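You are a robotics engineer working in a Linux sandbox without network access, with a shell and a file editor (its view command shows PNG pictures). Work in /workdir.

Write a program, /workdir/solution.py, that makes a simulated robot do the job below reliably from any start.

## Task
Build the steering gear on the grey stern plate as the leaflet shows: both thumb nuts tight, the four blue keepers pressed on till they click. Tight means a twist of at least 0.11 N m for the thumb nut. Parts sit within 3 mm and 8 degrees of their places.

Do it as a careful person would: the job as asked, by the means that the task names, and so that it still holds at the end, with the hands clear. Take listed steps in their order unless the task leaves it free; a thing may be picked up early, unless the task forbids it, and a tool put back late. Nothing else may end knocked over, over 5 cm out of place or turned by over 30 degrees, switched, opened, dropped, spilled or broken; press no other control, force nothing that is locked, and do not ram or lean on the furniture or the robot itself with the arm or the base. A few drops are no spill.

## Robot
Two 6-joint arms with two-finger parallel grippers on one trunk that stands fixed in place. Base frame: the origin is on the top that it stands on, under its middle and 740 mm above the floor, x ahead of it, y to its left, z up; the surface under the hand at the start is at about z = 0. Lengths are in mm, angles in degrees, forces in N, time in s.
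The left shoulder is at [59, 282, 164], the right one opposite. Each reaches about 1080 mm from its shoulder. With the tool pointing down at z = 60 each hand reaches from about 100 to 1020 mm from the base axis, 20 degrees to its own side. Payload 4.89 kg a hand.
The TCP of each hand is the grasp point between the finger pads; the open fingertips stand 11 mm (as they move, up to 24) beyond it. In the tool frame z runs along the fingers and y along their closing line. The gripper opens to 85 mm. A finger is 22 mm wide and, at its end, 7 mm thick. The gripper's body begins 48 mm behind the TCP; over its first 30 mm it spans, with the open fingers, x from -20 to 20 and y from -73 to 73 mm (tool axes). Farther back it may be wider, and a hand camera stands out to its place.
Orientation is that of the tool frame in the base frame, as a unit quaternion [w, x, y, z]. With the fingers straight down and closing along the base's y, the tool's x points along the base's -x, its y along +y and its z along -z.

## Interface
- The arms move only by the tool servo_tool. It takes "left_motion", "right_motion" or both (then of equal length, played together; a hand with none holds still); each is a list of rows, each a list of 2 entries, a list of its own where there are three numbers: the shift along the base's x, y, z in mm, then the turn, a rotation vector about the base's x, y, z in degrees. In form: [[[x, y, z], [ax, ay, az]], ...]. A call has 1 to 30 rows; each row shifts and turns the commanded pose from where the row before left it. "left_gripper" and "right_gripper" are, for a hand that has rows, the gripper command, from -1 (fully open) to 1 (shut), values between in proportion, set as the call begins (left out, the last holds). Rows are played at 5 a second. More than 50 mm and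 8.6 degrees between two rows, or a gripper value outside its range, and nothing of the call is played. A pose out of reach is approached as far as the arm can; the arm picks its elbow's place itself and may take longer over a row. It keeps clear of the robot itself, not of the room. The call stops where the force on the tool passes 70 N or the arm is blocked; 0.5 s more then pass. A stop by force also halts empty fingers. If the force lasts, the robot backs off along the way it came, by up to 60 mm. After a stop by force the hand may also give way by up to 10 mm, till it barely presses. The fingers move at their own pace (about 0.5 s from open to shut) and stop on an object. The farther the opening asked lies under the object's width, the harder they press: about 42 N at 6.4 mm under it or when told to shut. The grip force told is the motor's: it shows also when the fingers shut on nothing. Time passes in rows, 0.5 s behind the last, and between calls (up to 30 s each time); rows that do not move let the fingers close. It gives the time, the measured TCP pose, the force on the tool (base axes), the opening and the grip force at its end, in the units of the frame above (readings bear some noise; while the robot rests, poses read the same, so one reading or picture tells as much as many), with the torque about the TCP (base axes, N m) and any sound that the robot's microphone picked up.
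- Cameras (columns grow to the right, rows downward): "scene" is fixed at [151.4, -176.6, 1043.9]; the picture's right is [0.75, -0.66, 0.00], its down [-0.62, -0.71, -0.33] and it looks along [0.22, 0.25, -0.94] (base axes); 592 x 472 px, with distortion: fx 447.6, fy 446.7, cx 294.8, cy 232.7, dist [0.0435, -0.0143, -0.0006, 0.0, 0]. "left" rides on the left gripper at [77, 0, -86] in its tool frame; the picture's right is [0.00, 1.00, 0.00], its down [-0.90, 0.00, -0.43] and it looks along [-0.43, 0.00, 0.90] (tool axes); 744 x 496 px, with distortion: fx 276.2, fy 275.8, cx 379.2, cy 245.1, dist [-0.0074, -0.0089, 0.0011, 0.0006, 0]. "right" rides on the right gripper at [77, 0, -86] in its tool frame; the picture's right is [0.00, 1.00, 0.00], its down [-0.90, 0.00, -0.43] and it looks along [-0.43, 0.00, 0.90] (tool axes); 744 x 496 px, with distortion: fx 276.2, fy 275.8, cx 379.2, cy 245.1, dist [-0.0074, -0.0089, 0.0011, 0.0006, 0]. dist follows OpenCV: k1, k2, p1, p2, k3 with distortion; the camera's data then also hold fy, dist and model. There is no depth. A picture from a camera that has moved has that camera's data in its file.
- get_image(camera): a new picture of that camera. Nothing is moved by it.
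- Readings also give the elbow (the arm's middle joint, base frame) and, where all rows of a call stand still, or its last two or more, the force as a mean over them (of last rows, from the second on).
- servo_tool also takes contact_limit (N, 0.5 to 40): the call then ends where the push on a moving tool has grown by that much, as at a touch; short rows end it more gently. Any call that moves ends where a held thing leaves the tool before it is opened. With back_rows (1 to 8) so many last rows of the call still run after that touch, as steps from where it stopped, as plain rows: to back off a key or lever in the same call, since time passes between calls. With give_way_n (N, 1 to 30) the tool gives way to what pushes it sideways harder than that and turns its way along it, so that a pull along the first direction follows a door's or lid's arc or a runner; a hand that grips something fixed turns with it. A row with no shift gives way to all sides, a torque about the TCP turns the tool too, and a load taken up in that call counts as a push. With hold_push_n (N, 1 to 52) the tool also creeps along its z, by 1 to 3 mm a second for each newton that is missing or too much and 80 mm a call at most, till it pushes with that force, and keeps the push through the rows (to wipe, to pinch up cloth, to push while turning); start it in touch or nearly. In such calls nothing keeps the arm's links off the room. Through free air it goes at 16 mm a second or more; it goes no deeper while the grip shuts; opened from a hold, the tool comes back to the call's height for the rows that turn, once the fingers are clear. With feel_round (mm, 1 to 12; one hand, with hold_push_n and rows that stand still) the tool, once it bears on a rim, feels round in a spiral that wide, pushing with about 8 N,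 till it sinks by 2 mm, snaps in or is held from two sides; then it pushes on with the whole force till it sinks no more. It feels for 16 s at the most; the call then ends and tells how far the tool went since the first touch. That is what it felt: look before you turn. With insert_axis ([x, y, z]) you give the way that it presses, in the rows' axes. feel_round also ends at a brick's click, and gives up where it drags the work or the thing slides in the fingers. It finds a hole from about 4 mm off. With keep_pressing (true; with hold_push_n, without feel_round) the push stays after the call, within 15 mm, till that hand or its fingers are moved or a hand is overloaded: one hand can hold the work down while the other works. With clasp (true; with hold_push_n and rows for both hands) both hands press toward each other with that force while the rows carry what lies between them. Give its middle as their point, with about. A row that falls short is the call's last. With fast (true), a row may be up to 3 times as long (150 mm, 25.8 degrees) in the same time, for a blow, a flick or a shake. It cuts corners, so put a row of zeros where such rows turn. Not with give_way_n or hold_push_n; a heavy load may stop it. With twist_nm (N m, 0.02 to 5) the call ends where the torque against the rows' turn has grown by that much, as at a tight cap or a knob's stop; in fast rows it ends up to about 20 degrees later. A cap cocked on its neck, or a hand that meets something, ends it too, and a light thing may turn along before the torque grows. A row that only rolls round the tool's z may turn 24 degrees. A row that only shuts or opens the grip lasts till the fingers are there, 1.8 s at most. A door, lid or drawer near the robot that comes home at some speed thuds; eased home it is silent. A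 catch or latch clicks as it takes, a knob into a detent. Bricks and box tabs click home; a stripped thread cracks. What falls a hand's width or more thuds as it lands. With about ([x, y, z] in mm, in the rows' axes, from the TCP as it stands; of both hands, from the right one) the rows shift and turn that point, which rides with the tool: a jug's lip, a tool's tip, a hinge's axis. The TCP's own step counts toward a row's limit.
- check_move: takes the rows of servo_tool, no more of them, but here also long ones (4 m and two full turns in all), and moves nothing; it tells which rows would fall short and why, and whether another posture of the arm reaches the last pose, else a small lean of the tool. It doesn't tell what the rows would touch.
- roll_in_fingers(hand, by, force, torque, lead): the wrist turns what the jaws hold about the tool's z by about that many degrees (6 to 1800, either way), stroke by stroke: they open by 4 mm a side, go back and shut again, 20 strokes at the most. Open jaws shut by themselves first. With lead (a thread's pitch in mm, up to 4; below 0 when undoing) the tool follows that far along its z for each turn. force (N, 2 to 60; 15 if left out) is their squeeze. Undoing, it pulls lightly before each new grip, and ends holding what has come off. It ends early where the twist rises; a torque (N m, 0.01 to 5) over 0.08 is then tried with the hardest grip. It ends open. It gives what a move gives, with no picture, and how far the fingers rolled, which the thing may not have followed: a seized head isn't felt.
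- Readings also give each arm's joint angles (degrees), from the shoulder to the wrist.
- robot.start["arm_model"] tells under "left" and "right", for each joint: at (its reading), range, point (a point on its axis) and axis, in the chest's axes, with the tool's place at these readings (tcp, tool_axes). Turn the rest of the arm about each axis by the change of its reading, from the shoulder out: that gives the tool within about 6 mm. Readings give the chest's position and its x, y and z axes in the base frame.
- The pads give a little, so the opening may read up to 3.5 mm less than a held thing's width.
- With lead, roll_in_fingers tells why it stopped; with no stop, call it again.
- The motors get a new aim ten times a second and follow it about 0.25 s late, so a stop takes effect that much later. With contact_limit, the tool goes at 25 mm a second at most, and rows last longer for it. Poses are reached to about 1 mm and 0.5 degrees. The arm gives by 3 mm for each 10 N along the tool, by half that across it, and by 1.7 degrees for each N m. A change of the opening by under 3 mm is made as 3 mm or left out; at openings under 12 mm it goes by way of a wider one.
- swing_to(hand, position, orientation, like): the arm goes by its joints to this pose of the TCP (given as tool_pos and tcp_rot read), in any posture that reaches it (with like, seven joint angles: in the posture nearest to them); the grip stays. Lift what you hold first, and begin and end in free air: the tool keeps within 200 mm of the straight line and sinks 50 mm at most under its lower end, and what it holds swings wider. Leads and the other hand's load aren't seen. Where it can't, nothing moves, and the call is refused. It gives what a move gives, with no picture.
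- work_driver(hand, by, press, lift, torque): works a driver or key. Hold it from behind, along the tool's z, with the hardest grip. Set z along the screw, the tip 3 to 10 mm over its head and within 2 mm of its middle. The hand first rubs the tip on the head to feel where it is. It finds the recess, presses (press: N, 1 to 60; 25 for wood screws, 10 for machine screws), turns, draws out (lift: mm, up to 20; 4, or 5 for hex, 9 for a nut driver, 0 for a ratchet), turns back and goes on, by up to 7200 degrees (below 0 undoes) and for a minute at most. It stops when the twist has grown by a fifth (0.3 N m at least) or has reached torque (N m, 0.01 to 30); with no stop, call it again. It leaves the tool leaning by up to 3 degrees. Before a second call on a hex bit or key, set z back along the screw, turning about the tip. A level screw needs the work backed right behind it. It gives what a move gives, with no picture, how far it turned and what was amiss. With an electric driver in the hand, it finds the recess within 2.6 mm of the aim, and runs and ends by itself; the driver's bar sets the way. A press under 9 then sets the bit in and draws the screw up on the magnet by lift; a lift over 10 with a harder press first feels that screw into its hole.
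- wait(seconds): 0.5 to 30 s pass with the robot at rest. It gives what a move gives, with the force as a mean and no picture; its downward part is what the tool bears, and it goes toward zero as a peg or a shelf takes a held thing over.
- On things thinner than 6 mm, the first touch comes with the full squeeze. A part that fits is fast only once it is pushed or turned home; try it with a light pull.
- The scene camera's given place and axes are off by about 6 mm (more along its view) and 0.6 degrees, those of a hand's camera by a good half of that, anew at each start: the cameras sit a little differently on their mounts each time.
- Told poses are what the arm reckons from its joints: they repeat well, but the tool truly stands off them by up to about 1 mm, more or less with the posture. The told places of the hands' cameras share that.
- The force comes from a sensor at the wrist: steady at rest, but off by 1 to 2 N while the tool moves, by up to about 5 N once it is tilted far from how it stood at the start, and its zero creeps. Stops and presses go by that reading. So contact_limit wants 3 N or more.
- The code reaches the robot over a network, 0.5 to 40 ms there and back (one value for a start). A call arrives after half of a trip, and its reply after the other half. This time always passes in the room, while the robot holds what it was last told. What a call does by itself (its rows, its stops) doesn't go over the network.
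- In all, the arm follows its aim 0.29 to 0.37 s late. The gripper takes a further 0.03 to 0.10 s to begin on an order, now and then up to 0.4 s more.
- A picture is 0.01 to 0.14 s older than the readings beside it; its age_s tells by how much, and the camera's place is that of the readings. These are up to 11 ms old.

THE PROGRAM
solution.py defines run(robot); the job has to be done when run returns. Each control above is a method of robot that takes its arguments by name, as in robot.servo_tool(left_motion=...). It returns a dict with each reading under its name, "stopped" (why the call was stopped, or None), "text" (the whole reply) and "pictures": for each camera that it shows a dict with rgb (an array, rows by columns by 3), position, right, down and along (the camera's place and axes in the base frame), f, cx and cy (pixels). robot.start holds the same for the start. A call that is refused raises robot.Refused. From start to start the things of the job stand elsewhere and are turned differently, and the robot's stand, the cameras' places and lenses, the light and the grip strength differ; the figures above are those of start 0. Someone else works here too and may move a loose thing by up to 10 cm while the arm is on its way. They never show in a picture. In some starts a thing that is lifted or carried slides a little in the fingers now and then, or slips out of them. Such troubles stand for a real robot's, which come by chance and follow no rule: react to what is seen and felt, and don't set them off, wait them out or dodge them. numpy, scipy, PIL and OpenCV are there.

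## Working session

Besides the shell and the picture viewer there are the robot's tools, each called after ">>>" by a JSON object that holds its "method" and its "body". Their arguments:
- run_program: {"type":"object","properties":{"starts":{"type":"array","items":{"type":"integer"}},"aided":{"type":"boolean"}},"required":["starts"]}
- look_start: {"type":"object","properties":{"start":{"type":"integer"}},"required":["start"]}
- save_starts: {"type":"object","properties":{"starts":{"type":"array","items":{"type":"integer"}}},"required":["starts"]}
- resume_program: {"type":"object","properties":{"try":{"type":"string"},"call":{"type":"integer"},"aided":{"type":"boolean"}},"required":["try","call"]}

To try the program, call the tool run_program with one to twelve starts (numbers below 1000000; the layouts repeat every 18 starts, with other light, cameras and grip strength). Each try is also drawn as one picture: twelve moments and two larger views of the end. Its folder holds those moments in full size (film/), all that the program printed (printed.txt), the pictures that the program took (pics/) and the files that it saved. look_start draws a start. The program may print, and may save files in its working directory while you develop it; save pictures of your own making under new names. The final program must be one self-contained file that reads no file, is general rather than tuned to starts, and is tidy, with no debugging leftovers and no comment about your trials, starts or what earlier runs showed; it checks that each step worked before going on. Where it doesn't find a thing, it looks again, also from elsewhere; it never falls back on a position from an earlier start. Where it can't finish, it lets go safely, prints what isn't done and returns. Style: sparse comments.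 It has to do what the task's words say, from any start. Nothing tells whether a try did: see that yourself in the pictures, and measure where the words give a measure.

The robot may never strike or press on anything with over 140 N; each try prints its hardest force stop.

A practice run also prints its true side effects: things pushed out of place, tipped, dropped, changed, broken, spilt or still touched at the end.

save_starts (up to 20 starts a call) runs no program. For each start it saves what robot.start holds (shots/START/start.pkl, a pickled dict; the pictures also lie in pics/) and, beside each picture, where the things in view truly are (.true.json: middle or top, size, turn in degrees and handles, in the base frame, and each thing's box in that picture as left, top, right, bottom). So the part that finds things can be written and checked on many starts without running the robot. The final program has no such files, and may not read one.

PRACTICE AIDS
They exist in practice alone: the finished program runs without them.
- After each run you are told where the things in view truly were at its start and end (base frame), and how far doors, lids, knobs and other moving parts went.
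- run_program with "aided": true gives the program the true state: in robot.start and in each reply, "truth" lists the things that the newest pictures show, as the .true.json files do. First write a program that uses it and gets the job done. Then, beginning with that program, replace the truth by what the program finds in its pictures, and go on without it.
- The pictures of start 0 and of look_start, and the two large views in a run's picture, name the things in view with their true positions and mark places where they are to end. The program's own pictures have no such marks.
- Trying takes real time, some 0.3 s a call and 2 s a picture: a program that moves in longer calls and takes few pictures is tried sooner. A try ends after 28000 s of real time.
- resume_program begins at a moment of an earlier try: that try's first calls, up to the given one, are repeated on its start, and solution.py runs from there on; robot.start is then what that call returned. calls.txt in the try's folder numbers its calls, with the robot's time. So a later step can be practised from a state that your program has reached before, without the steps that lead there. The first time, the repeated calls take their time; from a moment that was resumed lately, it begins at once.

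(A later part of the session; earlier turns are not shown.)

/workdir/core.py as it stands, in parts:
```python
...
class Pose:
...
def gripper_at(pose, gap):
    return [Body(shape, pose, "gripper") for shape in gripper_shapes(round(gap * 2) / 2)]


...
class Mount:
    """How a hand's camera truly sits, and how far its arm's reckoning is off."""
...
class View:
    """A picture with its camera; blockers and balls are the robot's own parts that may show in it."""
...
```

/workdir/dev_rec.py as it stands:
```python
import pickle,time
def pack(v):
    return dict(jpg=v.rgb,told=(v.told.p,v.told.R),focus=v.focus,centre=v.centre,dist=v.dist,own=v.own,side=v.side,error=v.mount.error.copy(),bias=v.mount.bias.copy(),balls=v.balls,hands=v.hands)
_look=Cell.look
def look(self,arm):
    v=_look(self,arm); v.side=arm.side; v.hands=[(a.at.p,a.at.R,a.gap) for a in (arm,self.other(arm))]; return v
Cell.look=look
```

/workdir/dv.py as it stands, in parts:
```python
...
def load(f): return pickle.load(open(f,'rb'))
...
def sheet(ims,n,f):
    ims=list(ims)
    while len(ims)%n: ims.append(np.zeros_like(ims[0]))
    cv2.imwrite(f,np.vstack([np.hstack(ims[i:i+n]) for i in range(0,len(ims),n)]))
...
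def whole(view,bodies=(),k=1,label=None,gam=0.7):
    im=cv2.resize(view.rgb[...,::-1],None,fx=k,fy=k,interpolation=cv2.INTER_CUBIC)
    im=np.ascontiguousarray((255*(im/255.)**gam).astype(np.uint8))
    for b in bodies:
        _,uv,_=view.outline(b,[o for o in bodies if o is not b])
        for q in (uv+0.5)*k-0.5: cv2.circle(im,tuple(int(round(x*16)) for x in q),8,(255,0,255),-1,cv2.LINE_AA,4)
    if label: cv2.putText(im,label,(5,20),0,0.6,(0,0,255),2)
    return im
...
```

>>> {"method": "run_program", "body": {"starts": [1,2,3,4,5,7]}}

```text
start 1: the program ran to its end; ended at 130 s after 142 calls; force stops 0; side effects: none; picture: runs/010_start1/film.png
truly, at the start (base frame, mm): steering servo middle [166.0, -190.0, 32.0], turned 36.0 degrees; rudder bush middle [150.0, -52.0, 14.0], turned 163.0 degrees; rudder bush middle [202.0, -123.0, 14.0], turned 2.0 degrees; red tiller middle [220.0, 98.0, 10.0], turned -12.0 degrees; green tiller middle [370.0, -303.0, 7.0], turned -149.0 degrees; servo horn middle [462.0, -69.0, 10.0], turned 27.0 degrees; tie bar middle [506.0, 49.0, 14.0], turned -92.0 degrees; drag link middle [455.0, 70.0, 15.0], turned -90.0 degrees; thumb nut middle [401.0, 197.0, 11.0], turned 0.0 degrees; thumb nut middle [530.0, -102.0, 11.0], turned 98.0 degrees; link keeper middle [516.0, 229.0, 7.0], turned -139.0 degrees; link keeper middle [170.0, 265.0, 7.0], turned 57.0 degrees; link keeper middle [421.0, -13.0, 7.0], turned 129.0 degrees; link keeper middle [456.0, -8.0, 7.0], turned -80.0 degrees; leaflet middle [667.0, 57.0, 133.0], turned -89.0 degrees; fore deck middle [535.0, 441.0, 9.0], turned -90.0 degrees
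truly, at the end (base frame, mm): steering servo middle [166.0, -190.0, 32.0], turned 36.0 degrees; rudder bush middle [150.0, -52.0, 14.0], turned 163.0 degrees; rudder bush middle [202.0, -123.0, 14.0], turned 2.0 degrees; red tiller middle [220.0, 98.0, 10.0], turned -12.0 degrees; green tiller middle [370.0, -303.0, 7.0], turned -149.0 degrees; servo horn middle [462.0, -69.0, 10.0], turned 27.0 degrees; tie bar middle [506.0, 49.0, 14.0], turned -92.0 degrees; drag link middle [455.0, 70.0, 15.0], turned -90.0 degrees; thumb nut middle [401.0, 197.0, 11.0], turned 0.0 degrees; thumb nut middle [530.0, -102.0, 11.0], turned 98.0 degrees; link keeper middle [516.0, 229.0, 7.0], turned -139.0 degrees; link keeper middle [170.0, 265.0, 7.0], turned 57.0 degrees; link keeper middle [421.0, -13.0, 7.0], turned 129.0 degrees; link keeper middle [456.0, -8.0, 7.0], turned -80.0 degrees; wheelhouse roof middle [280.0, 390.0, 12.0], turned -90.0 degrees; wheelhouse middle [280.0, 480.0, 22.0], turned -90.0 degrees
plate [369.7  71.3   0.1] [-0.  -0.1 -0.2] leaflet [571.2  56.3   0.5] 1.4 [(array([0.4, 1.1, 2.6]), array([ 0. ,  0. , -0.1])), (array([ 2. ,  1.9, -5.4]), array([-0.1,  2.7, -0.1]))]
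4 9 12 19 time_s: 129.9
left_t

start 2: the program ran to its end; ended at 133 s after 114 calls; force stops 0; side effects: none; picture: runs/010_start2/film.png
truly, at the start (base frame, mm): steering servo middle [134.0, -131.0, 32.0], turned -176.0 degrees; rudder bush middle [487.0, 210.0, 14.0], turned -174.0 degrees; rudder bush middle [132.0, -60.0, 14.0], turned -46.0 degrees; red tiller middle [146.0, 136.0, 7.0], turned -162.0 degrees; green tiller middle [435.0, -431.0, 7.0], turned 27.0 degrees; servo horn middle [285.0, -409.0, 10.0], turned 152.0 degrees; tie bar middle [503.0, -48.0, 14.0], turned -95.0 degrees; drag link middle [455.0, -30.0, 15.0], turned -90.0 degrees; thumb nut middle [177.0, 10.0, 11.0], turned -166.0 degrees; thumb nut middle [222.0, -9.0, 11.0], turned -135.0 degrees; link keeper middle [479.0, 172.0, 7.0], turned -62.0 degrees; link keeper middle [420.0, 223.0, 7.0], turned -127.0 degrees; link keeper middle [533.0, 170.0, 7.0], turned -86.0 degrees; link keeper middle [443.0, -337.0, 7.0], turned -166.0 degrees; leaflet middle [638.0, -146.0, 133.0], turned -90.0 degrees; fore deck middle [535.0, 341.0, 9.0], turned -90.0 degrees
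truly, at the end (base frame, mm): steering servo middle [134.0, -131.0, 32.0], turned -176.0 degrees; rudder bush middle [487.0, 210.0, 14.0], turned -174.0 degrees; rudder bush middle [132.0, -60.0, 14.0], turned -46.0 degrees; red tiller middle [146.0, 136.0, 7.0], turned -162.0 degrees; green tiller middle [435.0, -431.0, 7.0], turned 27.0 degrees; servo horn middle [285.0, -409.0, 10.0], turned 152.0 degrees; tie bar middle [503.0, -48.0, 14.0], turned -95.0 degrees; drag link middle [455.0, -30.0, 15.0], turned -90.0 degrees; thumb nut middle [177.0, 10.0, 11.0], turned -166.0 degrees; thumb nut middle [222.0, -9.0, 11.0], turned -135.0 degrees; link keeper middle [479.0, 172.0, 7.0], turned -62.0 degrees; link keeper middle [420.0, 223.0, 7.0], turned -127.0 degrees; link keeper middle [533.0, 170.0, 7.0], turned -86.0 degrees; link keeper middle [443.0, -337.0, 7.0], turned -166.0 degrees; wheelhouse roof middle [280.0, 290.0, 12.0], turned -90.0 degrees; wheelhouse middle [280.0, 380.0, 22.0], turned -90.0 degrees
plate [370.  -28.6   0.1] [-0.  -0.1 -0.3] leaflet [ 542.2 -153.    -0.2] 0.0 [(array([-0.8, -1.9, -3.4]), array([0. , 0. , 0.2])), (array([ 0.5, -1.2, -5.3]), array([-0.1,  3. , -0.2]))]
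4 10 12 17 time_s: 133.3
left_t

start 3: the program ran to its end; ended at 128 s after 131 calls; force stops 0; side effects: none; picture: runs/010_start3/film.png
truly, at the start (base frame, mm): steering servo middle [512.0, -255.0, 32.0], turned 52.0 degrees; rudder bush middle [268.0, -54.0, 8.0], turned -161.0 degrees; rudder bush middle [385.0, -102.0, 18.0], turned 132.0 degrees; red tiller middle [118.0, 190.0, 7.0], turned 148.0 degrees; green tiller middle [159.0, -18.0, 7.0], turned 152.0 degrees; servo horn middle [211.0, -157.0, 10.0], turned 11.0 degrees; tie bar middle [517.0, 63.0, 14.0], turned -90.0 degrees; drag link middle [455.0, 70.0, 15.0], turned -90.0 degrees; thumb nut middle [413.0, 58.0, 12.0], turned -178.0 degrees; thumb nut middle [157.0, -121.0, 11.0], turned -111.0 degrees; link keeper middle [396.0, 166.0, 7.0], turned 30.0 degrees; link keeper middle [177.0, 119.0, 7.0], turned 24.0 degrees; link keeper middle [427.0, -235.0, 7.0], turned 37.0 degrees; link keeper middle [487.0, 245.0, 7.0], turned -156.0 degrees; leaflet middle [656.0, 29.0, 133.0], turned -94.0 degrees
truly, at the end (base frame, mm): steering servo middle [512.0, -255.0, 32.0], turned 52.0 degrees; rudder bush middle [268.0, -54.0, 8.0], turned -161.0 degrees; rudder bush middle [385.0, -102.0, 18.0], turned 132.0 degrees; red tiller middle [118.0, 190.0, 7.0], turned 148.0 degrees; green tiller middle [159.0, -18.0, 7.0], turned 152.0 degrees; servo horn middle [211.0, -157.0, 10.0], turned 11.0 degrees; tie bar middle [517.0, 63.0, 14.0], turned -90.0 degrees; drag link middle [455.0, 70.0, 15.0], turned -90.0 degrees; thumb nut middle [413.0, 58.0, 12.0], turned -178.0 degrees; thumb nut middle [157.0, -121.0, 11.0], turned -111.0 degrees; link keeper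 middle [396.0, 166.0, 7.0], turned 30.0 degrees; link keeper middle [177.0, 119.0, 7.0], turned 24.0 degrees; link keeper middle [427.0, -235.0, 7.0], turned 37.0 degrees; link keeper middle [487.0, 245.0, 7.0], turned -156.0 degrees; wheelhouse roof middle [280.0, 390.0, 12.0], turned -90.0 degrees; wheelhouse middle [280.0, 480.0, 22.0], turned -90.0 degrees
plate [368.4  69.8   0.3] [ 0.  -0.3 -0.3] leaflet [561.6  39.1  -0.1] -3.5 [(array([-1.9,  2.2,  2.9]), array([0. , 0. , 0.2])), (array([-2.3,  0.4,  7.9]), array([-2.9, -0.3,  0.1]))]
4 9 12 19 time_s: 127.8
left_t

start 4: the program ran to its end; ended at 146 s after 137 calls; force stops 0; side effects: none; picture: runs/010_start4/film.png
truly, at the start (base frame, mm): steering servo middle [449.0, -257.0, 32.0], turned -95.0 degrees; rudder bush middle [403.0, 122.0, 14.0], turned 5.0 degrees; rudder bush middle [293.0, -198.0, 18.0], turned -60.0 degrees; red tiller middle [84.0, 214.0, 7.0], turned 102.0 degrees; green tiller middle [234.0, -338.0, 7.0], turned 20.0 degrees; servo horn middle [126.0, 21.0, 10.0], turned -179.0 degrees; tie bar middle [447.0, -24.0, 14.0], turned -99.0 degrees; drag link middle [405.0, -30.0, 15.0], turned -90.0 degrees; thumb nut middle [200.0, 86.0, 11.0], turned 157.0 degrees; thumb nut middle [420.0, -154.0, 11.0], turned -106.0 degrees; link keeper middle [358.0, 241.0, 7.0], turned 119.0 degrees; link keeper middle [402.0, 221.0, 7.0], turned -147.0 degrees; link keeper middle [354.0, -314.0, 7.0], turned -118.0 degrees; leaflet middle [591.0, -106.0, 133.0], turned -89.0 degrees; fore deck middle [485.0, 341.0, 9.0], turned -90.0 degrees; aft deck middle [355.0, 345.0, 16.0], turned -90.0 degrees
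truly, at the end (base frame, mm): steering servo middle [449.0, -257.0, 32.0], turned -95.0 degrees; rudder bush middle [403.0, 122.0, 14.0], turned 5.0 degrees; rudder bush middle [293.0, -198.0, 18.0], turned -60.0 degrees; red tiller middle [84.0, 214.0, 7.0], turned 102.0 degrees; green tiller middle [234.0, -338.0, 7.0], turned 20.0 degrees; servo horn middle [126.0, 21.0, 10.0], turned -179.0 degrees; tie bar middle [447.0, -24.0, 14.0], turned -99.0 degrees; drag link middle [405.0, -30.0, 15.0], turned -90.0 degrees; thumb nut middle [420.0, -154.0, 11.0], turned -106.0 degrees; link keeper middle [354.0, -314.0, 7.0], turned -118.0 degrees; link keeper middle [72.0, -169.0, 7.0], turned -170.0 degrees
plate [319.6 -29.5   0.2] [-0.1 -0.2 -0.2] leaflet [ 496.5 -113.9    0.4] 0.9 [(array([-0.6,  1.6, -0.6]), array([0. , 0. , 0.3])), (array([-1.3,  0.5,  0.5]), array([-1.5,  1.6, -0.1]))]
4 9 12 19 time_s: 145.7
left_t

start 5: the program ran to its end; ended at 127 s after 146 calls; force stops 0; side effects: none; picture: runs/010_start5/film.png
truly, at the start (base frame, mm): steering servo middle [504.0, -130.0, 32.0], turned 121.0 degrees; rudder bush middle [123.0, 193.0, 14.0], turned -156.0 degrees; rudder bush middle [456.0, -39.0, 14.0], turned -62.0 degrees; red tiller middle [266.0, -44.0, 15.0], turned 60.0 degrees; green tiller middle [393.0, -238.0, 7.0], turned -32.0 degrees; servo horn middle [147.0, 52.0, 10.0], turned 38.0 degrees; tie bar middle [498.0, 0.0, 10.0], turned -85.0 degrees; drag link middle [455.0, 70.0, 15.0], turned -90.0 degrees; thumb nut middle [413.0, 18.0, 12.0], turned 142.0 degrees; thumb nut middle [347.0, -45.0, 11.0], turned -55.0 degrees; link keeper middle [218.0, 169.0, 7.0], turned -1.0 degrees; link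 keeper middle [139.0, 136.0, 7.0], turned 52.0 degrees; link keeper middle [483.0, -332.0, 7.0], turned -22.0 degrees; link keeper middle [206.0, 104.0, 7.0], turned -53.0 degrees; leaflet middle [662.0, -39.0, 133.0], turned -88.0 degrees
truly, at the end (base frame, mm): steering servo middle [504.0, -130.0, 32.0], turned 121.0 degrees; rudder bush middle [123.0, 193.0, 14.0], turned -156.0 degrees; rudder bush middle [456.0, -39.0, 14.0], turned -62.0 degrees; red tiller middle [266.0, -44.0, 15.0], turned 60.0 degrees; green tiller middle [393.0, -238.0, 7.0], turned -32.0 degrees; servo horn middle [147.0, 52.0, 10.0], turned 38.0 degrees; tie bar middle [498.0, 0.0, 10.0], turned -85.0 degrees; drag link middle [455.0, 70.0, 15.0], turned -90.0 degrees; thumb nut middle [413.0, 18.0, 12.0], turned 142.0 degrees; thumb nut middle [347.0, -45.0, 11.0], turned -55.0 degrees; link keeper middle [218.0, 169.0, 7.0], turned -1.0 degrees; link keeper middle [139.0, 136.0, 7.0], turned 52.0 degrees; link keeper middle [483.0, -332.0, 7.0], turned -22.0 degrees; link keeper middle [206.0, 104.0, 7.0], turned -53.0 degrees; wheelhouse roof middle [280.0, 390.0, 12.0], turned -90.0 degrees; wheelhouse middle [280.0, 480.0, 22.0], turned -90.0 degrees
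plate [372.   69.7   0.2] [-0.1 -0.2 -0.2] leaflet [567.4 -45.1   1. ] 2.2 [(array([ 2.1,  1.8, -3.6]), array([ 0. ,  0. , -0.1])), (array([ 1.4, -1.2, -0.9]), array([ 3.5,  0.4, -0.3]))]
4 10 12 18 time_s: 127.4
left_t

start 7: the program ran to its end; ended at 126 s after 146 calls; force stops 0; side effects: none; picture: runs/010_start7/film.png
truly, at the start (base frame, mm): steering servo middle [235.0, -338.0, 32.0], turned 21.0 degrees; rudder bush middle [217.0, 90.0, 14.0], turned -137.0 degrees; rudder bush middle [517.0, -215.0, 14.0], turned 171.0 degrees; red tiller middle [515.0, 240.0, 7.0], turned -60.0 degrees; green tiller middle [359.0, -75.0, 13.0], turned 31.0 degrees; servo horn middle [436.0, -221.0, 10.0], turned -129.0 degrees; tie bar middle [538.0, 74.0, 3.0], turned -86.0 degrees; drag link middle [460.0, 71.0, 15.0], turned -93.0 degrees; thumb nut middle [149.0, -14.0, 11.0], turned -108.0 degrees; thumb nut middle [248.0, -181.0, 10.0], turned 0.0 degrees; link keeper middle [608.0, 280.0, 7.0], turned 82.0 degrees; link keeper middle [498.0, -1.0, 7.0], turned -21.0 degrees; link keeper middle [203.0, -174.0, 7.0], turned -27.0 degrees; link keeper middle [495.0, -107.0, 7.0], turned -85.0 degrees; leaflet middle [664.0, -29.0, 133.0], turned -91.0 degrees
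truly, at the end (base frame, mm): steering servo middle [235.0, -338.0, 32.0], turned 21.0 degrees; rudder bush middle [217.0, 90.0, 14.0], turned -137.0 degrees; rudder bush middle [517.0, -215.0, 14.0], turned 171.0 degrees; red tiller middle [515.0, 240.0, 7.0], turned -60.0 degrees; green tiller middle [359.0, -75.0, 13.0], turned 31.0 degrees; servo horn middle [436.0, -221.0, 10.0], turned -129.0 degrees; tie bar middle [538.0, 74.0, 3.0], turned -86.0 degrees; drag link middle [460.0, 71.0, 15.0], turned -93.0 degrees; thumb nut middle [149.0, -14.0, 11.0], turned -108.0 degrees; thumb nut middle [248.0, -181.0, 10.0], turned 0.0 degrees; link keeper middle [608.0, 280.0, 7.0], turned 82.0 degrees; link keeper middle [498.0, -1.0, 7.0], turned -21.0 degrees; link keeper middle [203.0, -174.0, 7.0], turned -27.0 degrees; link keeper middle [495.0, -107.0, 7.0], turned -85.0 degrees; wheelhouse roof middle [280.0, 390.0, 12.0], turned -90.0 degrees; wheelhouse middle [280.0, 480.0, 22.0], turned -90.0 degrees
plate [371.7  70.4   0.2] [-0.  -0.3 -0.2] leaflet [569.7 -28.3   0.7] -1.3 [(array([-1.9,  0.1,  0.6]), array([ 0. ,  0. , -0.7])), (array([-1.9, -1.2,  1.7]), array([2.3, 0.5, 0.2]))]
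4 10 12 19 time_s: 126.2
left_t
```

```bash
ls -la --time-style=full-iso /workdir/runs | tail -8
```

```text
drwxr-xr-x  4 agent agent 4096 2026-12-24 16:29:47.349021075 +0000 008_start0
drwxr-xr-x  4 agent agent 4096 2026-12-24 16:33:06.141012148 +0000 009_start0
drwxr-xr-x  4 agent agent 4096 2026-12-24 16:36:51.677002019 +0000 010_start1
drwxr-xr-x  4 agent agent 4096 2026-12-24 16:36:58.049001733 +0000 010_start2
drwxr-xr-x  4 agent agent 4096 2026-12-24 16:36:47.001002229 +0000 010_start3
drwxr-xr-x  4 agent agent 4096 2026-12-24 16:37:08.961001243 +0000 010_start4
drwxr-xr-x  4 agent agent 4096 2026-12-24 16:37:04.417001447 +0000 010_start5
drwxr-xr-x  4 agent agent 4096 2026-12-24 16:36:46.373002257 +0000 010_start7
```

>>> {"method": "run_program", "body": {"starts": [24,26,27,28,29,30,31,32,33,34,35]}}

```text
start 24: the program ran to its end; ended at 128 s after 135 calls; force stops 0; side effects: none; picture: runs/011_start24/film.png
truly, at the start (base frame, mm): steering servo middle [478.0, -199.0, 32.0], turned 71.0 degrees; rudder bush middle [118.0, 39.0, 14.0], turned 159.0 degrees; rudder bush middle [476.0, -15.0, 14.0], turned 27.0 degrees; red tiller middle [475.0, 201.0, 7.0], turned -5.0 degrees; green tiller middle [299.0, 198.0, 10.0], turned 138.0 degrees; servo horn middle [508.0, -94.0, 10.0], turned -39.0 degrees; tie bar middle [501.0, 75.0, 14.0], turned -93.0 degrees; drag link middle [460.0, 67.0, 15.0], turned -92.0 degrees; thumb nut middle [297.0, 252.0, 15.0], turned -179.0 degrees; thumb nut middle [121.0, -117.0, 11.0], turned 102.0 degrees; link keeper middle [536.0, -12.0, 7.0], turned 62.0 degrees; link keeper middle [579.0, 178.0, 7.0], turned 107.0 degrees; link keeper middle [216.0, -207.0, 7.0], turned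 71.0 degrees; link keeper middle [231.0, 84.0, 7.0], turned 25.0 degrees; leaflet middle [661.0, -78.0, 133.0], turned -91.0 degrees
truly, at the end (base frame, mm): steering servo middle [478.0, -199.0, 32.0], turned 71.0 degrees; rudder bush middle [118.0, 39.0, 14.0], turned 159.0 degrees; rudder bush middle [476.0, -15.0, 14.0], turned 27.0 degrees; red tiller middle [475.0, 201.0, 7.0], turned -5.0 degrees; green tiller middle [299.0, 198.0, 10.0], turned 138.0 degrees; servo horn middle [508.0, -94.0, 10.0], turned -39.0 degrees; tie bar middle [501.0, 75.0, 14.0], turned -93.0 degrees; drag link middle [460.0, 67.0, 15.0], turned -92.0 degrees; thumb nut middle [297.0, 252.0, 15.0], turned -179.0 degrees; thumb nut middle [121.0, -117.0, 11.0], turned 102.0 degrees; link keeper middle [536.0, -12.0, 7.0], turned 62.0 degrees; link keeper middle [579.0, 178.0, 7.0], turned 107.0 degrees; link keeper middle [216.0, -207.0, 7.0], turned 71.0 degrees; link keeper middle [231.0, 84.0, 7.0], turned 25.0 degrees; wheelhouse roof middle [280.0, 390.0, 12.0], turned -90.0 degrees; wheelhouse middle [280.0, 480.0, 22.0], turned -90.0 degrees
plate [371.6  69.1   0.2] [-0.  -0.3 -0.1] leaflet [567.4 -76.8   0.9] -1.0 [(array([ 2.7, -0.8,  1. ]), array([ 0. ,  0. , -0.2])), (array([-4.7, -2.2,  7. ]), array([ 2.2, -1.4,  0.9]))]
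4 10 12 17 time_s: 127.5
left_t

start 26: the program ran to its end; ended at 130 s after 117 calls; force stops 0; side effects: none; picture: runs/011_start26/film.png
truly, at the start (base frame, mm): steering servo middle [148.0, -32.0, 32.0], turned 73.0 degrees; rudder bush middle [366.0, 278.0, 14.0], turned 97.0 degrees; rudder bush middle [352.0, -379.0, 14.0], turned 16.0 degrees; red tiller middle [285.0, 264.0, 9.0], turned -122.0 degrees; green tiller middle [348.0, 21.0, 21.0], turned 0.0 degrees; servo horn middle [295.0, -268.0, 10.0], turned -116.0 degrees; tie bar middle [441.0, 22.0, 14.0], turned -95.0 degrees; drag link middle [405.0, 20.0, 15.0], turned -90.0 degrees; thumb nut middle [131.0, 258.0, 11.0], turned 77.0 degrees; thumb nut middle [298.0, -361.0, 11.0], turned -1.0 degrees; link keeper middle [153.0, 138.0, 7.0], turned 3.0 degrees; link keeper middle [131.0, 57.0, 7.0], turned -76.0 degrees; link keeper middle [431.0, -71.0, 7.0], turned 156.0 degrees; link keeper middle [183.0, -290.0, 7.0], turned 163.0 degrees; leaflet middle [614.0, -20.0, 133.0], turned -90.0 degrees
truly, at the end (base frame, mm): steering servo middle [148.0, -32.0, 32.0], turned 73.0 degrees; rudder bush middle [366.0, 278.0, 14.0], turned 97.0 degrees; rudder bush middle [352.0, -379.0, 14.0], turned 16.0 degrees; red tiller middle [285.0, 264.0, 9.0], turned -122.0 degrees; green tiller middle [348.0, 21.0, 21.0], turned 0.0 degrees; servo horn middle [295.0, -268.0, 10.0], turned -116.0 degrees; tie bar middle [441.0, 22.0, 14.0], turned -95.0 degrees; drag link middle [405.0, 20.0, 15.0], turned -90.0 degrees; thumb nut middle [131.0, 258.0, 11.0], turned 77.0 degrees; thumb nut middle [298.0, -361.0, 11.0], turned -1.0 degrees; link keeper middle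 [153.0, 138.0, 7.0], turned 3.0 degrees; link keeper middle [131.0, 57.0, 7.0], turned -76.0 degrees; link keeper middle [431.0, -71.0, 7.0], turned 156.0 degrees; link keeper middle [183.0, -290.0, 7.0], turned 163.0 degrees; wheelhouse roof middle [230.0, 340.0, 12.0], turned -90.0 degrees; wheelhouse middle [230.0, 430.0, 22.0], turned -90.0 degrees
plate [319.3  18.8   0.1] [-0.  -0.1 -0.2] leaflet [517.9 -20.9   1.1] 0.3 [(array([-1.6, -2.8,  2.4]), array([ 0. ,  0. , -0.7])), (array([0.4, 0.7, 3.4]), array([-0.6, -1.4, -0.1]))]
4 8 12 17 time_s: 130.4
left_t

start 27: the program ran to its end; ended at 130 s after 131 calls; force stops 0; side effects: none; picture: runs/011_start27/film.png
truly, at the start (base frame, mm): steering servo middle [103.0, -106.0, 32.0], turned 79.0 degrees; rudder bush middle [262.0, 293.0, 18.0], turned -80.0 degrees; rudder bush middle [511.0, -166.0, 14.0], turned 138.0 degrees; red tiller middle [216.0, -26.0, 7.0], turned -62.0 degrees; green tiller middle [251.0, -102.0, 11.0], turned 25.0 degrees; servo horn middle [525.0, -287.0, 10.0], turned -130.0 degrees; tie bar middle [514.0, 75.0, 14.0], turned -87.0 degrees; drag link middle [455.0, 70.0, 15.0], turned -90.0 degrees; thumb nut middle [561.0, 282.0, 11.0], turned -48.0 degrees; thumb nut middle [357.0, -39.0, 12.0], turned 129.0 degrees; link keeper middle [205.0, 245.0, 7.0], turned -64.0 degrees; link keeper middle [415.0, 139.0, 7.0], turned -22.0 degrees; link keeper middle [440.0, -23.0, 7.0], turned -15.0 degrees; link keeper middle [423.0, 92.0, 7.0], turned -97.0 degrees; leaflet middle [647.0, 28.0, 133.0], turned -91.0 degrees; fore deck middle [535.0, 441.0, 9.0], turned -90.0 degrees
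truly, at the end (base frame, mm): steering servo middle [103.0, -106.0, 32.0], turned 79.0 degrees; rudder bush middle [262.0, 293.0, 18.0], turned -80.0 degrees; rudder bush middle [511.0, -166.0, 14.0], turned 138.0 degrees; red tiller middle [216.0, -26.0, 7.0], turned -62.0 degrees; green tiller middle [251.0, -102.0, 11.0], turned 25.0 degrees; servo horn middle [525.0, -287.0, 10.0], turned -130.0 degrees; tie bar middle [514.0, 75.0, 14.0], turned -87.0 degrees; drag link middle [455.0, 70.0, 15.0], turned -90.0 degrees; thumb nut middle [561.0, 282.0, 11.0], turned -48.0 degrees; thumb nut middle [357.0, -39.0, 12.0], turned 129.0 degrees; link keeper middle [205.0, 245.0, 7.0], turned -64.0 degrees; link keeper middle [415.0, 139.0, 7.0], turned -22.0 degrees; link keeper middle [440.0, -23.0, 7.0], turned -15.0 degrees; link keeper middle [423.0, 92.0, 7.0], turned -97.0 degrees; wheelhouse roof middle [280.0, 390.0, 12.0], turned -90.0 degrees; wheelhouse middle [280.0, 480.0, 22.0], turned -90.0 degrees
plate [368.6  70.5   0.1] [-0.1 -0.2 -0.2] leaflet [551.3  30.7   0.1] -0.4 [(array([-0.3, -3. , -9. ]), array([ 0. ,  0. , -0.3])), (array([0. , 1.9, 3.4]), array([-2.1,  1.8,  0.6]))]
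4 9 12 19 time_s: 129.9
left_t

start 28: the program ran to its end; ended at 126 s after 134 calls; force stops 0; side effects: none; picture: runs/011_start28/film.png
truly, at the start (base frame, mm): steering servo middle [277.0, -365.0, 32.0], turned 175.0 degrees; rudder bush middle [136.0, 69.0, 14.0], turned -93.0 degrees; rudder bush middle [236.0, -34.0, 14.0], turned -107.0 degrees; red tiller middle [307.0, 258.0, 11.0], turned 20.0 degrees; green tiller middle [473.0, -73.0, 7.0], turned 126.0 degrees; servo horn middle [387.0, -320.0, 10.0], turned -144.0 degrees; tie bar middle [490.0, 105.0, 14.0], turned -91.0 degrees; drag link middle [455.0, 70.0, 15.0], turned -90.0 degrees; thumb nut middle [209.0, 196.0, 11.0], turned 116.0 degrees; thumb nut middle [153.0, -25.0, 11.0], turned -42.0 degrees; link keeper middle [326.0, 179.0, 7.0], turned -49.0 degrees; link keeper middle [443.0, 304.0, 7.0], turned -108.0 degrees; link keeper middle [131.0, -76.0, 7.0], turned 105.0 degrees; link keeper middle [465.0, 197.0, 7.0], turned 91.0 degrees; leaflet middle [664.0, 30.0, 133.0], turned -90.0 degrees; fore deck middle [535.0, 441.0, 9.0], turned -90.0 degrees
truly, at the end (base frame, mm): steering servo middle [277.0, -365.0, 32.0], turned 175.0 degrees; rudder bush middle [136.0, 69.0, 14.0], turned -93.0 degrees; rudder bush middle [236.0, -34.0, 14.0], turned -107.0 degrees; red tiller middle [307.0, 258.0, 11.0], turned 20.0 degrees; green tiller middle [473.0, -73.0, 7.0], turned 126.0 degrees; servo horn middle [387.0, -320.0, 10.0], turned -144.0 degrees; tie bar middle [490.0, 105.0, 14.0], turned -91.0 degrees; drag link middle [455.0, 70.0, 15.0], turned -90.0 degrees; thumb nut middle [209.0, 196.0, 11.0], turned 116.0 degrees; thumb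 nut middle [153.0, -25.0, 11.0], turned -42.0 degrees; link keeper middle [326.0, 179.0, 7.0], turned -49.0 degrees; link keeper middle [443.0, 304.0, 7.0], turned -108.0 degrees; link keeper middle [131.0, -76.0, 7.0], turned 105.0 degrees; link keeper middle [465.0, 197.0, 7.0], turned 91.0 degrees; wheelhouse roof middle [280.0, 390.0, 12.0], turned -90.0 degrees; wheelhouse middle [280.0, 480.0, 22.0], turned -90.0 degrees
plate [371.4  68.6   0.3] [-0.1 -0.3 -0.2] leaflet [568.6  29.5   1. ] -0.0 [(array([ 2.8,  0.5, -9.8]), array([ 0. ,  0. , -0.1])), (array([-1.2,  0.7, -3.9]), array([ 2.1, -2.1,  0.6]))]
4 10 12 18 time_s: 126.0
left_t

start 29: the program ran to its end; ended at 126 s after 131 calls; force stops 0; side effects: none; picture: runs/011_start29/film.png
truly, at the start (base frame, mm): steering servo middle [319.0, -311.0, 32.0], turned 37.0 degrees; rudder bush middle [520.0, 296.0, 14.0], turned 161.0 degrees; rudder bush middle [202.0, -88.0, 14.0], turned -67.0 degrees; red tiller middle [341.0, 218.0, 11.0], turned 43.0 degrees; green tiller middle [291.0, -120.0, 11.0], turned 177.0 degrees; servo horn middle [210.0, 75.0, 10.0], turned 94.0 degrees; tie bar middle [496.0, 69.0, 14.0], turned -97.0 degrees; drag link middle [455.0, 70.0, 15.0], turned -90.0 degrees; thumb nut middle [232.0, 119.0, 12.0], turned -32.0 degrees; thumb nut middle [218.0, -187.0, 11.0], turned -65.0 degrees; link keeper middle [433.0, -13.0, 7.0], turned -171.0 degrees; link keeper middle [157.0, 48.0, 7.0], turned -9.0 degrees; link keeper middle [466.0, 257.0, 7.0], turned 171.0 degrees; link keeper middle [430.0, -244.0, 7.0], turned -121.0 degrees; leaflet middle [646.0, 31.0, 133.0], turned -93.0 degrees; fore deck middle [535.0, 441.0, 9.0], turned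 -90.0 degrees
truly, at the end (base frame, mm): steering servo middle [319.0, -311.0, 32.0], turned 37.0 degrees; rudder bush middle [520.0, 296.0, 14.0], turned 161.0 degrees; rudder bush middle [202.0, -88.0, 14.0], turned -67.0 degrees; red tiller middle [341.0, 218.0, 11.0], turned 43.0 degrees; green tiller middle [291.0, -120.0, 11.0], turned 177.0 degrees; servo horn middle [210.0, 75.0, 10.0], turned 94.0 degrees; tie bar middle [496.0, 69.0, 14.0], turned -97.0 degrees; drag link middle [455.0, 70.0, 15.0], turned -90.0 degrees; thumb nut middle [232.0, 119.0, 12.0], turned -32.0 degrees; thumb nut middle [218.0, -187.0, 11.0], turned -65.0 degrees; link keeper middle [433.0, -13.0, 7.0], turned -171.0 degrees; link keeper middle [157.0, 48.0, 7.0], turned -9.0 degrees; link keeper middle [466.0, 257.0, 7.0], turned 171.0 degrees; link keeper middle [430.0, -244.0, 7.0], turned -121.0 degrees; wheelhouse roof middle [280.0, 390.0, 12.0], turned -90.0 degrees; wheelhouse middle [280.0, 480.0, 22.0], turned -90.0 degrees
plate [368.7  69.4   0.2] [ 0.  -0.3 -0.2] leaflet [551.5  39.4   0. ] -2.4 [(array([ 3.4, -3.4, -6. ]), array([ 0. ,  0. , -0.8])), (array([-2.3, -2.8,  2.9]), array([-2.9, -1. , -0.2]))]
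4 9 12 18 time_s: 126.0
left_t

start 30: the program ran to its end; ended at 128 s after 146 calls; force stops 0; side effects: none; picture: runs/011_start30/film.png
truly, at the start (base frame, mm): steering servo middle [519.0, -239.0, 32.0], turned 96.0 degrees; rudder bush middle [178.0, -21.0, 14.0], turned 5.0 degrees; rudder bush middle [492.0, -91.0, 14.0], turned 7.0 degrees; red tiller middle [411.0, 81.0, 13.0], turned -178.0 degrees; green tiller middle [419.0, -301.0, 7.0], turned 106.0 degrees; servo horn middle [342.0, -252.0, 10.0], turned -164.0 degrees; tie bar middle [505.0, 70.0, 14.0], turned -90.0 degrees; drag link middle [455.0, 70.0, 15.0], turned -90.0 degrees; thumb nut middle [115.0, 187.0, 11.0], turned -120.0 degrees; thumb nut middle [183.0, 94.0, 11.0], turned 133.0 degrees; link keeper middle [491.0, 156.0, 7.0], turned -105.0 degrees; link keeper middle [438.0, -2.0, 7.0], turned 68.0 degrees; link keeper middle [460.0, -50.0, 7.0], turned 112.0 degrees; link keeper middle [230.0, 27.0, 7.0], turned -13.0 degrees; leaflet middle [664.0, 30.0, 133.0], turned -90.0 degrees; fore deck middle [535.0, 441.0, 9.0], turned -90.0 degrees
truly, at the end (base frame, mm): steering servo middle [519.0, -239.0, 32.0], turned 96.0 degrees; rudder bush middle [178.0, -21.0, 14.0], turned 5.0 degrees; rudder bush middle [492.0, -91.0, 14.0], turned 7.0 degrees; red tiller middle [411.0, 81.0, 13.0], turned -178.0 degrees; green tiller middle [419.0, -301.0, 7.0], turned 106.0 degrees; servo horn middle [342.0, -252.0, 10.0], turned -164.0 degrees; tie bar middle [505.0, 70.0, 14.0], turned -90.0 degrees; drag link middle [455.0, 70.0, 15.0], turned -90.0 degrees; thumb nut middle [115.0, 187.0, 11.0], turned -120.0 degrees; thumb nut middle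 [183.0, 94.0, 11.0], turned 133.0 degrees; link keeper middle [491.0, 156.0, 7.0], turned -105.0 degrees; link keeper middle [438.0, -2.0, 7.0], turned 68.0 degrees; link keeper middle [460.0, -50.0, 7.0], turned 112.0 degrees; link keeper middle [230.0, 27.0, 7.0], turned -13.0 degrees; wheelhouse roof middle [280.0, 390.0, 12.0], turned -90.0 degrees; wheelhouse middle [280.0, 480.0, 22.0], turned -90.0 degrees
plate [371.4  70.7   0.2] [-0.1 -0.2 -0.2] leaflet [569.8  30.9   0.2] -0.0 [(array([ 1.5, -4.7, -2. ]), array([ 0. ,  0. , -0.3])), (array([ 2.2, -1.3, -3.6]), array([ 1.9,  1.6, -0.6]))]
4 10 12 19 time_s: 127.6
left_t

start 31: the program ran to its end; ended at 125 s after 131 calls; force stops 0; side effects: none; picture: runs/011_start31/film.png
truly, at the start (base frame, mm): steering servo middle [210.0, -315.0, 32.0], turned -102.0 degrees; rudder bush middle [227.0, 2.0, 14.0], turned 28.0 degrees; rudder bush middle [128.0, -213.0, 14.0], turned -55.0 degrees; red tiller middle [312.0, 215.0, 11.0], turned -179.0 degrees; green tiller middle [280.0, -160.0, 7.0], turned 3.0 degrees; servo horn middle [420.0, -21.0, 10.0], turned 132.0 degrees; tie bar middle [495.0, 72.0, 14.0], turned -83.0 degrees; drag link middle [455.0, 70.0, 15.0], turned -90.0 degrees; thumb nut middle [213.0, 162.0, 11.0], turned 47.0 degrees; thumb nut middle [497.0, -31.0, 11.0], turned 28.0 degrees; link keeper middle [423.0, 155.0, 7.0], turned 11.0 degrees; link keeper middle [372.0, 334.0, 7.0], turned 14.0 degrees; link keeper middle [468.0, -177.0, 7.0], turned 156.0 degrees; link keeper middle [475.0, -141.0, 7.0], turned 68.0 degrees; leaflet middle [664.0, 27.0, 133.0], turned -92.0 degrees; fore deck middle [535.0, 441.0, 9.0], turned -90.0 degrees
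truly, at the end (base frame, mm): steering servo middle [210.0, -315.0, 32.0], turned -102.0 degrees; rudder bush middle [227.0, 2.0, 14.0], turned 28.0 degrees; rudder bush middle [128.0, -213.0, 14.0], turned -55.0 degrees; red tiller middle [312.0, 215.0, 11.0], turned -179.0 degrees; green tiller middle [280.0, -160.0, 7.0], turned 3.0 degrees; servo horn middle [420.0, -21.0, 10.0], turned 132.0 degrees; tie bar middle [495.0, 72.0, 14.0], turned -83.0 degrees; drag link middle [455.0, 70.0, 15.0], turned -90.0 degrees; thumb nut middle [213.0, 162.0, 11.0], turned 47.0 degrees; thumb nut middle [497.0, -31.0, 11.0], turned 28.0 degrees; link keeper middle [423.0, 155.0, 7.0], turned 11.0 degrees; link keeper middle [372.0, 334.0, 7.0], turned 14.0 degrees; link keeper middle [468.0, -177.0, 7.0], turned 156.0 degrees; link keeper middle [475.0, -141.0, 7.0], turned 68.0 degrees; wheelhouse roof middle [280.0, 390.0, 12.0], turned -90.0 degrees; wheelhouse middle [280.0, 480.0, 22.0], turned -90.0 degrees
plate [368.6  69.8   0.2] [-0.1 -0.2 -0.1] leaflet [568.4  33.5   0.9] -1.7 [(array([-2.3, -0.5, -3. ]), array([ 0. ,  0. , -0.2])), (array([-1.9,  3. ,  1. ]), array([-2.9,  0.2, -1.1]))]
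4 9 12 18 time_s: 125.2
left_t

start 32: the program ran to its end; ended at 132 s after 135 calls; force stops 0; side effects: none; picture: runs/011_start32/film.png
truly, at the start (base frame, mm): steering servo middle [186.0, -263.0, 32.0], turned -175.0 degrees; rudder bush middle [508.0, 185.0, 14.0], turned -6.0 degrees; rudder bush middle [219.0, -6.0, 14.0], turned -81.0 degrees; red tiller middle [452.0, 248.0, 7.0], turned -177.0 degrees; green tiller middle [422.0, -60.0, 9.0], turned -90.0 degrees; servo horn middle [177.0, -145.0, 10.0], turned 71.0 degrees; tie bar middle [495.0, 77.0, 14.0], turned -90.0 degrees; drag link middle [459.0, 64.0, 14.0], turned -89.0 degrees; thumb nut middle [209.0, 227.0, 11.0], turned -167.0 degrees; thumb nut middle [540.0, -245.0, 11.0], turned 69.0 degrees; link keeper middle [133.0, 104.0, 7.0], turned 127.0 degrees; link keeper middle [398.0, 177.0, 7.0], turned 42.0 degrees; link keeper middle [503.0, -56.0, 7.0], turned -81.0 degrees; link keeper middle [354.0, -212.0, 7.0], turned -162.0 degrees; leaflet middle [658.0, 19.0, 133.0], turned -88.0 degrees; fore deck middle [535.0, 441.0, 9.0], turned -90.0 degrees
truly, at the end (base frame, mm): steering servo middle [186.0, -263.0, 32.0], turned -175.0 degrees; rudder bush middle [508.0, 185.0, 14.0], turned -6.0 degrees; rudder bush middle [219.0, -6.0, 14.0], turned -81.0 degrees; red tiller middle [452.0, 248.0, 7.0], turned -177.0 degrees; green tiller middle [422.0, -60.0, 9.0], turned -90.0 degrees; servo horn middle [177.0, -145.0, 10.0], turned 71.0 degrees; tie bar middle [495.0, 77.0, 14.0], turned -90.0 degrees; drag link middle [459.0, 64.0, 14.0], turned -89.0 degrees; thumb nut middle [209.0, 227.0, 11.0], turned -167.0 degrees; thumb nut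 middle [540.0, -245.0, 11.0], turned 69.0 degrees; link keeper middle [133.0, 104.0, 7.0], turned 127.0 degrees; link keeper middle [398.0, 177.0, 7.0], turned 42.0 degrees; link keeper middle [503.0, -56.0, 7.0], turned -81.0 degrees; link keeper middle [354.0, -212.0, 7.0], turned -162.0 degrees; wheelhouse roof middle [280.0, 390.0, 12.0], turned -90.0 degrees; wheelhouse middle [280.0, 480.0, 22.0], turned -90.0 degrees
plate [370.8  68.6   0.2] [-0.  -0.2 -0.1] leaflet [563.3  16.8   0.2] 1.8 [(array([ 3.3,  1.6, -3.1]), array([ 0. ,  0. , -0.1])), (array([ 0.5, -1.3, -1. ]), array([ 1. , -1.8, -0.2]))]
4 10 12 18 time_s: 132.3
left_t

start 33: the program ran to its end; ended at 144 s after 111 calls; force stops 0; side effects: none; picture: runs/011_start33/film.png
truly, at the start (base frame, mm): steering servo middle [156.0, -142.0, 32.0], turned -84.0 degrees; rudder bush middle [317.0, 213.0, 18.0], turned 162.0 degrees; rudder bush middle [353.0, -261.0, 14.0], turned 23.0 degrees; red tiller middle [165.0, 25.0, 9.0], turned -22.0 degrees; green tiller middle [266.0, -79.0, 13.0], turned 76.0 degrees; servo horn middle [109.0, -182.0, 10.0], turned 174.0 degrees; tie bar middle [484.0, -36.0, 3.0], turned -90.0 degrees; drag link middle [405.0, 20.0, 15.0], turned -90.0 degrees; thumb nut middle [555.0, 226.0, 11.0], turned 155.0 degrees; thumb nut middle [257.0, 131.0, 12.0], turned -173.0 degrees; link keeper middle [410.0, 285.0, 7.0], turned 95.0 degrees; link keeper middle [410.0, 120.0, 7.0], turned 166.0 degrees; link keeper middle [340.0, -403.0, 7.0], turned -142.0 degrees; link keeper middle [431.0, -245.0, 7.0], turned 12.0 degrees; leaflet middle [609.0, -36.0, 133.0], turned -91.0 degrees; fore deck middle [485.0, 391.0, 9.0], turned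 -90.0 degrees
truly, at the end (base frame, mm): steering servo middle [156.0, -142.0, 32.0], turned -84.0 degrees; rudder bush middle [317.0, 213.0, 18.0], turned 162.0 degrees; rudder bush middle [353.0, -261.0, 14.0], turned 23.0 degrees; red tiller middle [165.0, 25.0, 9.0], turned -22.0 degrees; green tiller middle [266.0, -79.0, 13.0], turned 76.0 degrees; servo horn middle [109.0, -182.0, 10.0], turned 174.0 degrees; tie bar middle [484.0, -36.0, 3.0], turned -90.0 degrees; drag link middle [405.0, 20.0, 15.0], turned -90.0 degrees; thumb nut middle [555.0, 226.0, 11.0], turned 155.0 degrees; thumb nut middle [257.0, 131.0, 12.0], turned -173.0 degrees; link keeper middle [410.0, 285.0, 7.0], turned 95.0 degrees; link keeper middle [410.0, 120.0, 7.0], turned 166.0 degrees; link keeper middle [340.0, -403.0, 7.0], turned -142.0 degrees; link keeper middle [431.0, -245.0, 7.0], turned 12.0 degrees; wheelhouse roof middle [230.0, 340.0, 12.0], turned -90.0 degrees; wheelhouse middle [230.0, 430.0, 22.0], turned -90.0 degrees
plate [319.   20.1   0.1] [-0.1 -0.1 -0. ] leaflet [513.7 -41.7   0.1] -0.7 [(array([ 2.6,  1.7, -4. ]), array([ 0. ,  0. , -0.5])), (array([-3.3, -2.1,  5.7]), array([-1.5,  0.8, -0.2]))]
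4 8 12 17 time_s: 144.2
left_t

start 34: the program ran to its end; ended at 136 s after 114 calls; force stops 0; side effects: none; picture: runs/011_start34/film.png
truly, at the start (base frame, mm): steering servo middle [73.0, -82.0, 32.0], turned -8.0 degrees; rudder bush middle [214.0, -35.0, 14.0], turned 6.0 degrees; rudder bush middle [330.0, -307.0, 14.0], turned -39.0 degrees; red tiller middle [445.0, -167.0, 7.0], turned 114.0 degrees; green tiller middle [511.0, -283.0, 7.0], turned -28.0 degrees; servo horn middle [475.0, -328.0, 10.0], turned -19.0 degrees; tie bar middle [496.0, -36.0, 14.0], turned -85.0 degrees; drag link middle [455.0, -30.0, 15.0], turned -90.0 degrees; thumb nut middle [153.0, 46.0, 11.0], turned 114.0 degrees; thumb nut middle [414.0, -338.0, 11.0], turned 32.0 degrees; link keeper middle [194.0, 153.0, 7.0], turned 21.0 degrees; link keeper middle [116.0, 138.0, 7.0], turned 46.0 degrees; link keeper middle [297.0, 86.0, 7.0], turned -57.0 degrees; link keeper middle [200.0, -316.0, 7.0], turned 1.0 degrees; leaflet middle [642.0, -3.0, 133.0], turned -89.0 degrees; aft deck middle [405.0, 345.0, 16.0], turned -90.0 degrees
truly, at the end (base frame, mm): steering servo middle [73.0, -82.0, 32.0], turned -8.0 degrees; rudder bush middle [214.0, -35.0, 14.0], turned 6.0 degrees; rudder bush middle [330.0, -307.0, 14.0], turned -39.0 degrees; red tiller middle [445.0, -167.0, 7.0], turned 114.0 degrees; green tiller middle [511.0, -283.0, 7.0], turned -28.0 degrees; servo horn middle [475.0, -328.0, 10.0], turned -19.0 degrees; tie bar middle [496.0, -36.0, 14.0], turned -85.0 degrees; drag link middle [455.0, -30.0, 15.0], turned -90.0 degrees; thumb nut middle [153.0, 46.0, 11.0], turned 114.0 degrees; thumb nut middle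 [414.0, -338.0, 11.0], turned 32.0 degrees; link keeper middle [194.0, 153.0, 7.0], turned 21.0 degrees; link keeper middle [116.0, 138.0, 7.0], turned 46.0 degrees; link keeper middle [297.0, 86.0, 7.0], turned -57.0 degrees; link keeper middle [200.0, -316.0, 7.0], turned 1.0 degrees; wheelhouse roof middle [280.0, 290.0, 12.0], turned -90.0 degrees; wheelhouse middle [280.0, 380.0, 22.0], turned -90.0 degrees
plate [369.8 -28.9   0.1] [-0.1 -0.2 -0.2] leaflet [545.9  -4.3   0.4] 0.8 [(array([ 1.3, -0.7,  6.6]), array([ 0. ,  0. , -0.5])), (array([ 2.3,  0.6, -4.6]), array([-0.8,  2.8, -0.1]))]
4 10 12 17 time_s: 135.8
left_t

start 35: the program ran to its end; ended at 131 s after 113 calls; force stops 0; side effects: none; picture: runs/011_start35/film.png
truly, at the start (base frame, mm): steering servo middle [306.0, -349.0, 32.0], turned -7.0 degrees; rudder bush middle [198.0, 39.0, 14.0], turned 99.0 degrees; rudder bush middle [201.0, -15.0, 14.0], turned -94.0 degrees; red tiller middle [202.0, 242.0, 7.0], turned 66.0 degrees; green tiller middle [412.0, 110.0, 11.0], turned -180.0 degrees; servo horn middle [520.0, -305.0, 10.0], turned -119.0 degrees; tie bar middle [503.0, 41.0, 14.0], turned -87.0 degrees; drag link middle [455.0, 20.0, 15.0], turned -90.0 degrees; thumb nut middle [219.0, 87.0, 11.0], turned 129.0 degrees; thumb nut middle [170.0, 147.0, 11.0], turned 5.0 degrees; link keeper middle [621.0, 268.0, 7.0], turned -104.0 degrees; link keeper middle [443.0, 109.0, 7.0], turned -51.0 degrees; link keeper middle [444.0, -246.0, 7.0], turned 36.0 degrees; link keeper middle [495.0, -106.0, 7.0], turned 28.0 degrees; leaflet middle [645.0, 11.0, 133.0], turned -93.0 degrees; fore deck middle [535.0, 391.0, 9.0], turned -90.0 degrees
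truly, at the end (base frame, mm): steering servo middle [306.0, -349.0, 32.0], turned -7.0 degrees; rudder bush middle [198.0, 39.0, 14.0], turned 99.0 degrees; rudder bush middle [201.0, -15.0, 14.0], turned -94.0 degrees; red tiller middle [202.0, 242.0, 7.0], turned 66.0 degrees; green tiller middle [412.0, 110.0, 11.0], turned -180.0 degrees; servo horn middle [520.0, -305.0, 10.0], turned -119.0 degrees; tie bar middle [503.0, 41.0, 14.0], turned -87.0 degrees; drag link middle [455.0, 20.0, 15.0], turned -90.0 degrees; thumb nut middle [219.0, 87.0, 11.0], turned 129.0 degrees; thumb nut middle [170.0, 147.0, 11.0], turned 5.0 degrees; link keeper middle [621.0, 268.0, 7.0], turned -104.0 degrees; link keeper middle [443.0, 109.0, 7.0], turned -51.0 degrees; link keeper middle [444.0, -246.0, 7.0], turned 36.0 degrees; link keeper middle [495.0, -106.0, 7.0], turned 28.0 degrees; wheelhouse roof middle [280.0, 340.0, 12.0], turned -90.0 degrees; wheelhouse middle [280.0, 430.0, 22.0], turned -90.0 degrees
plate [371.2  21.1   0.2] [-0.  -0.3 -0.2] leaflet [551.2  16.8   0.2] -2.6 [(array([-1. , -1.4,  5.8]), array([ 0. ,  0. , -0.5])), (array([-4.9,  0.6,  4.3]), array([ 1.5,  2.1, -0.3]))]
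4 10 12 16 time_s: 131.0
left_t
```

```bash
cd /workdir; du -sh runs; df -h . | tail -1
```

```text
1007M	runs
/dev/vda        252G  2.5G   79G   3% /
```

```bash
cd /workdir && cat >> dv.py <<'EOF'
def unpack(d,mounts):
    m=mounts.setdefault(d['side'],Mount()); m.error[:]=d['error']; m.bias[:]=d['bias']
    R=d['told'][1]
    pic=dict(position=d['told'][0],right=R[:,0],down=R[:,1],along=R[:,2],f=d['focus'][0],fy=d['focus'][1],cx=d['centre'][0],cy=d['centre'][1],dist=d['dist'],rgb=d['jpg'])
    (p,R,g),(p2,R2,g2)=d['hands']
    v=View(pic,m,gripper_at(Pose(p,R),g)[:2]+gripper_at(Pose(p2,R2),g2),d['balls']); v.own=d['own'].copy(); v.side=d['side']; return v
SURV={int(f.split('start')[1].split('/')[0])%18:f for f in sorted(glob.glob('/workdir/runs/0[01][019]_start*/survey.pkl'))}
def survey(L):
    d=load(SURV[L]); M={}
    out={k:[unpack(x,M) for x in d[k]] for k in ('over','cal','sweep')}
    out['plate']=Pose(*d['plate']); out['leaflet']=Pose(*d['leaflet']); return out
NAMES={'steering servo':'servo','rudder bush':'bush','servo horn':'horn','thumb nut':'nut','link keeper':'keeper','red tiller':'red tiller','green tiller':'green tiller','tie bar':'tie bar','drag link':'drag link'}
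def truth(L):
    seen={}
    for f in glob.glob(f'/workdir/shots/{L}/pics/*.true.json'):
        for t in json.load(open(f))['things']:
            if t['name'] in NAMES: seen[(t['name'],tuple(t['centre']))]=dict(t,kind=NAMES[t['name']])
    return list(seen.values())
EOF
python3 - <<'EOF'
import sys; sys.path.insert(0,'/workdir')
from dv import *
s=survey(7)
ims=[cv2.resize(whole(v,gam=1,label=str(i)),None,fx=0.67,fy=0.67,interpolation=cv2.INTER_AREA) for i,v in enumerate(s['sweep'])]
sheet(ims,3,'/workdir/v/a.png')
print([len(truth(L)) for L in range(18)])
EOF
```

```text
[14, 14, 14, 14, 13, 14, 14, 14, 14, 14, 14, 14, 14, 14, 14, 14, 14, 14]
```

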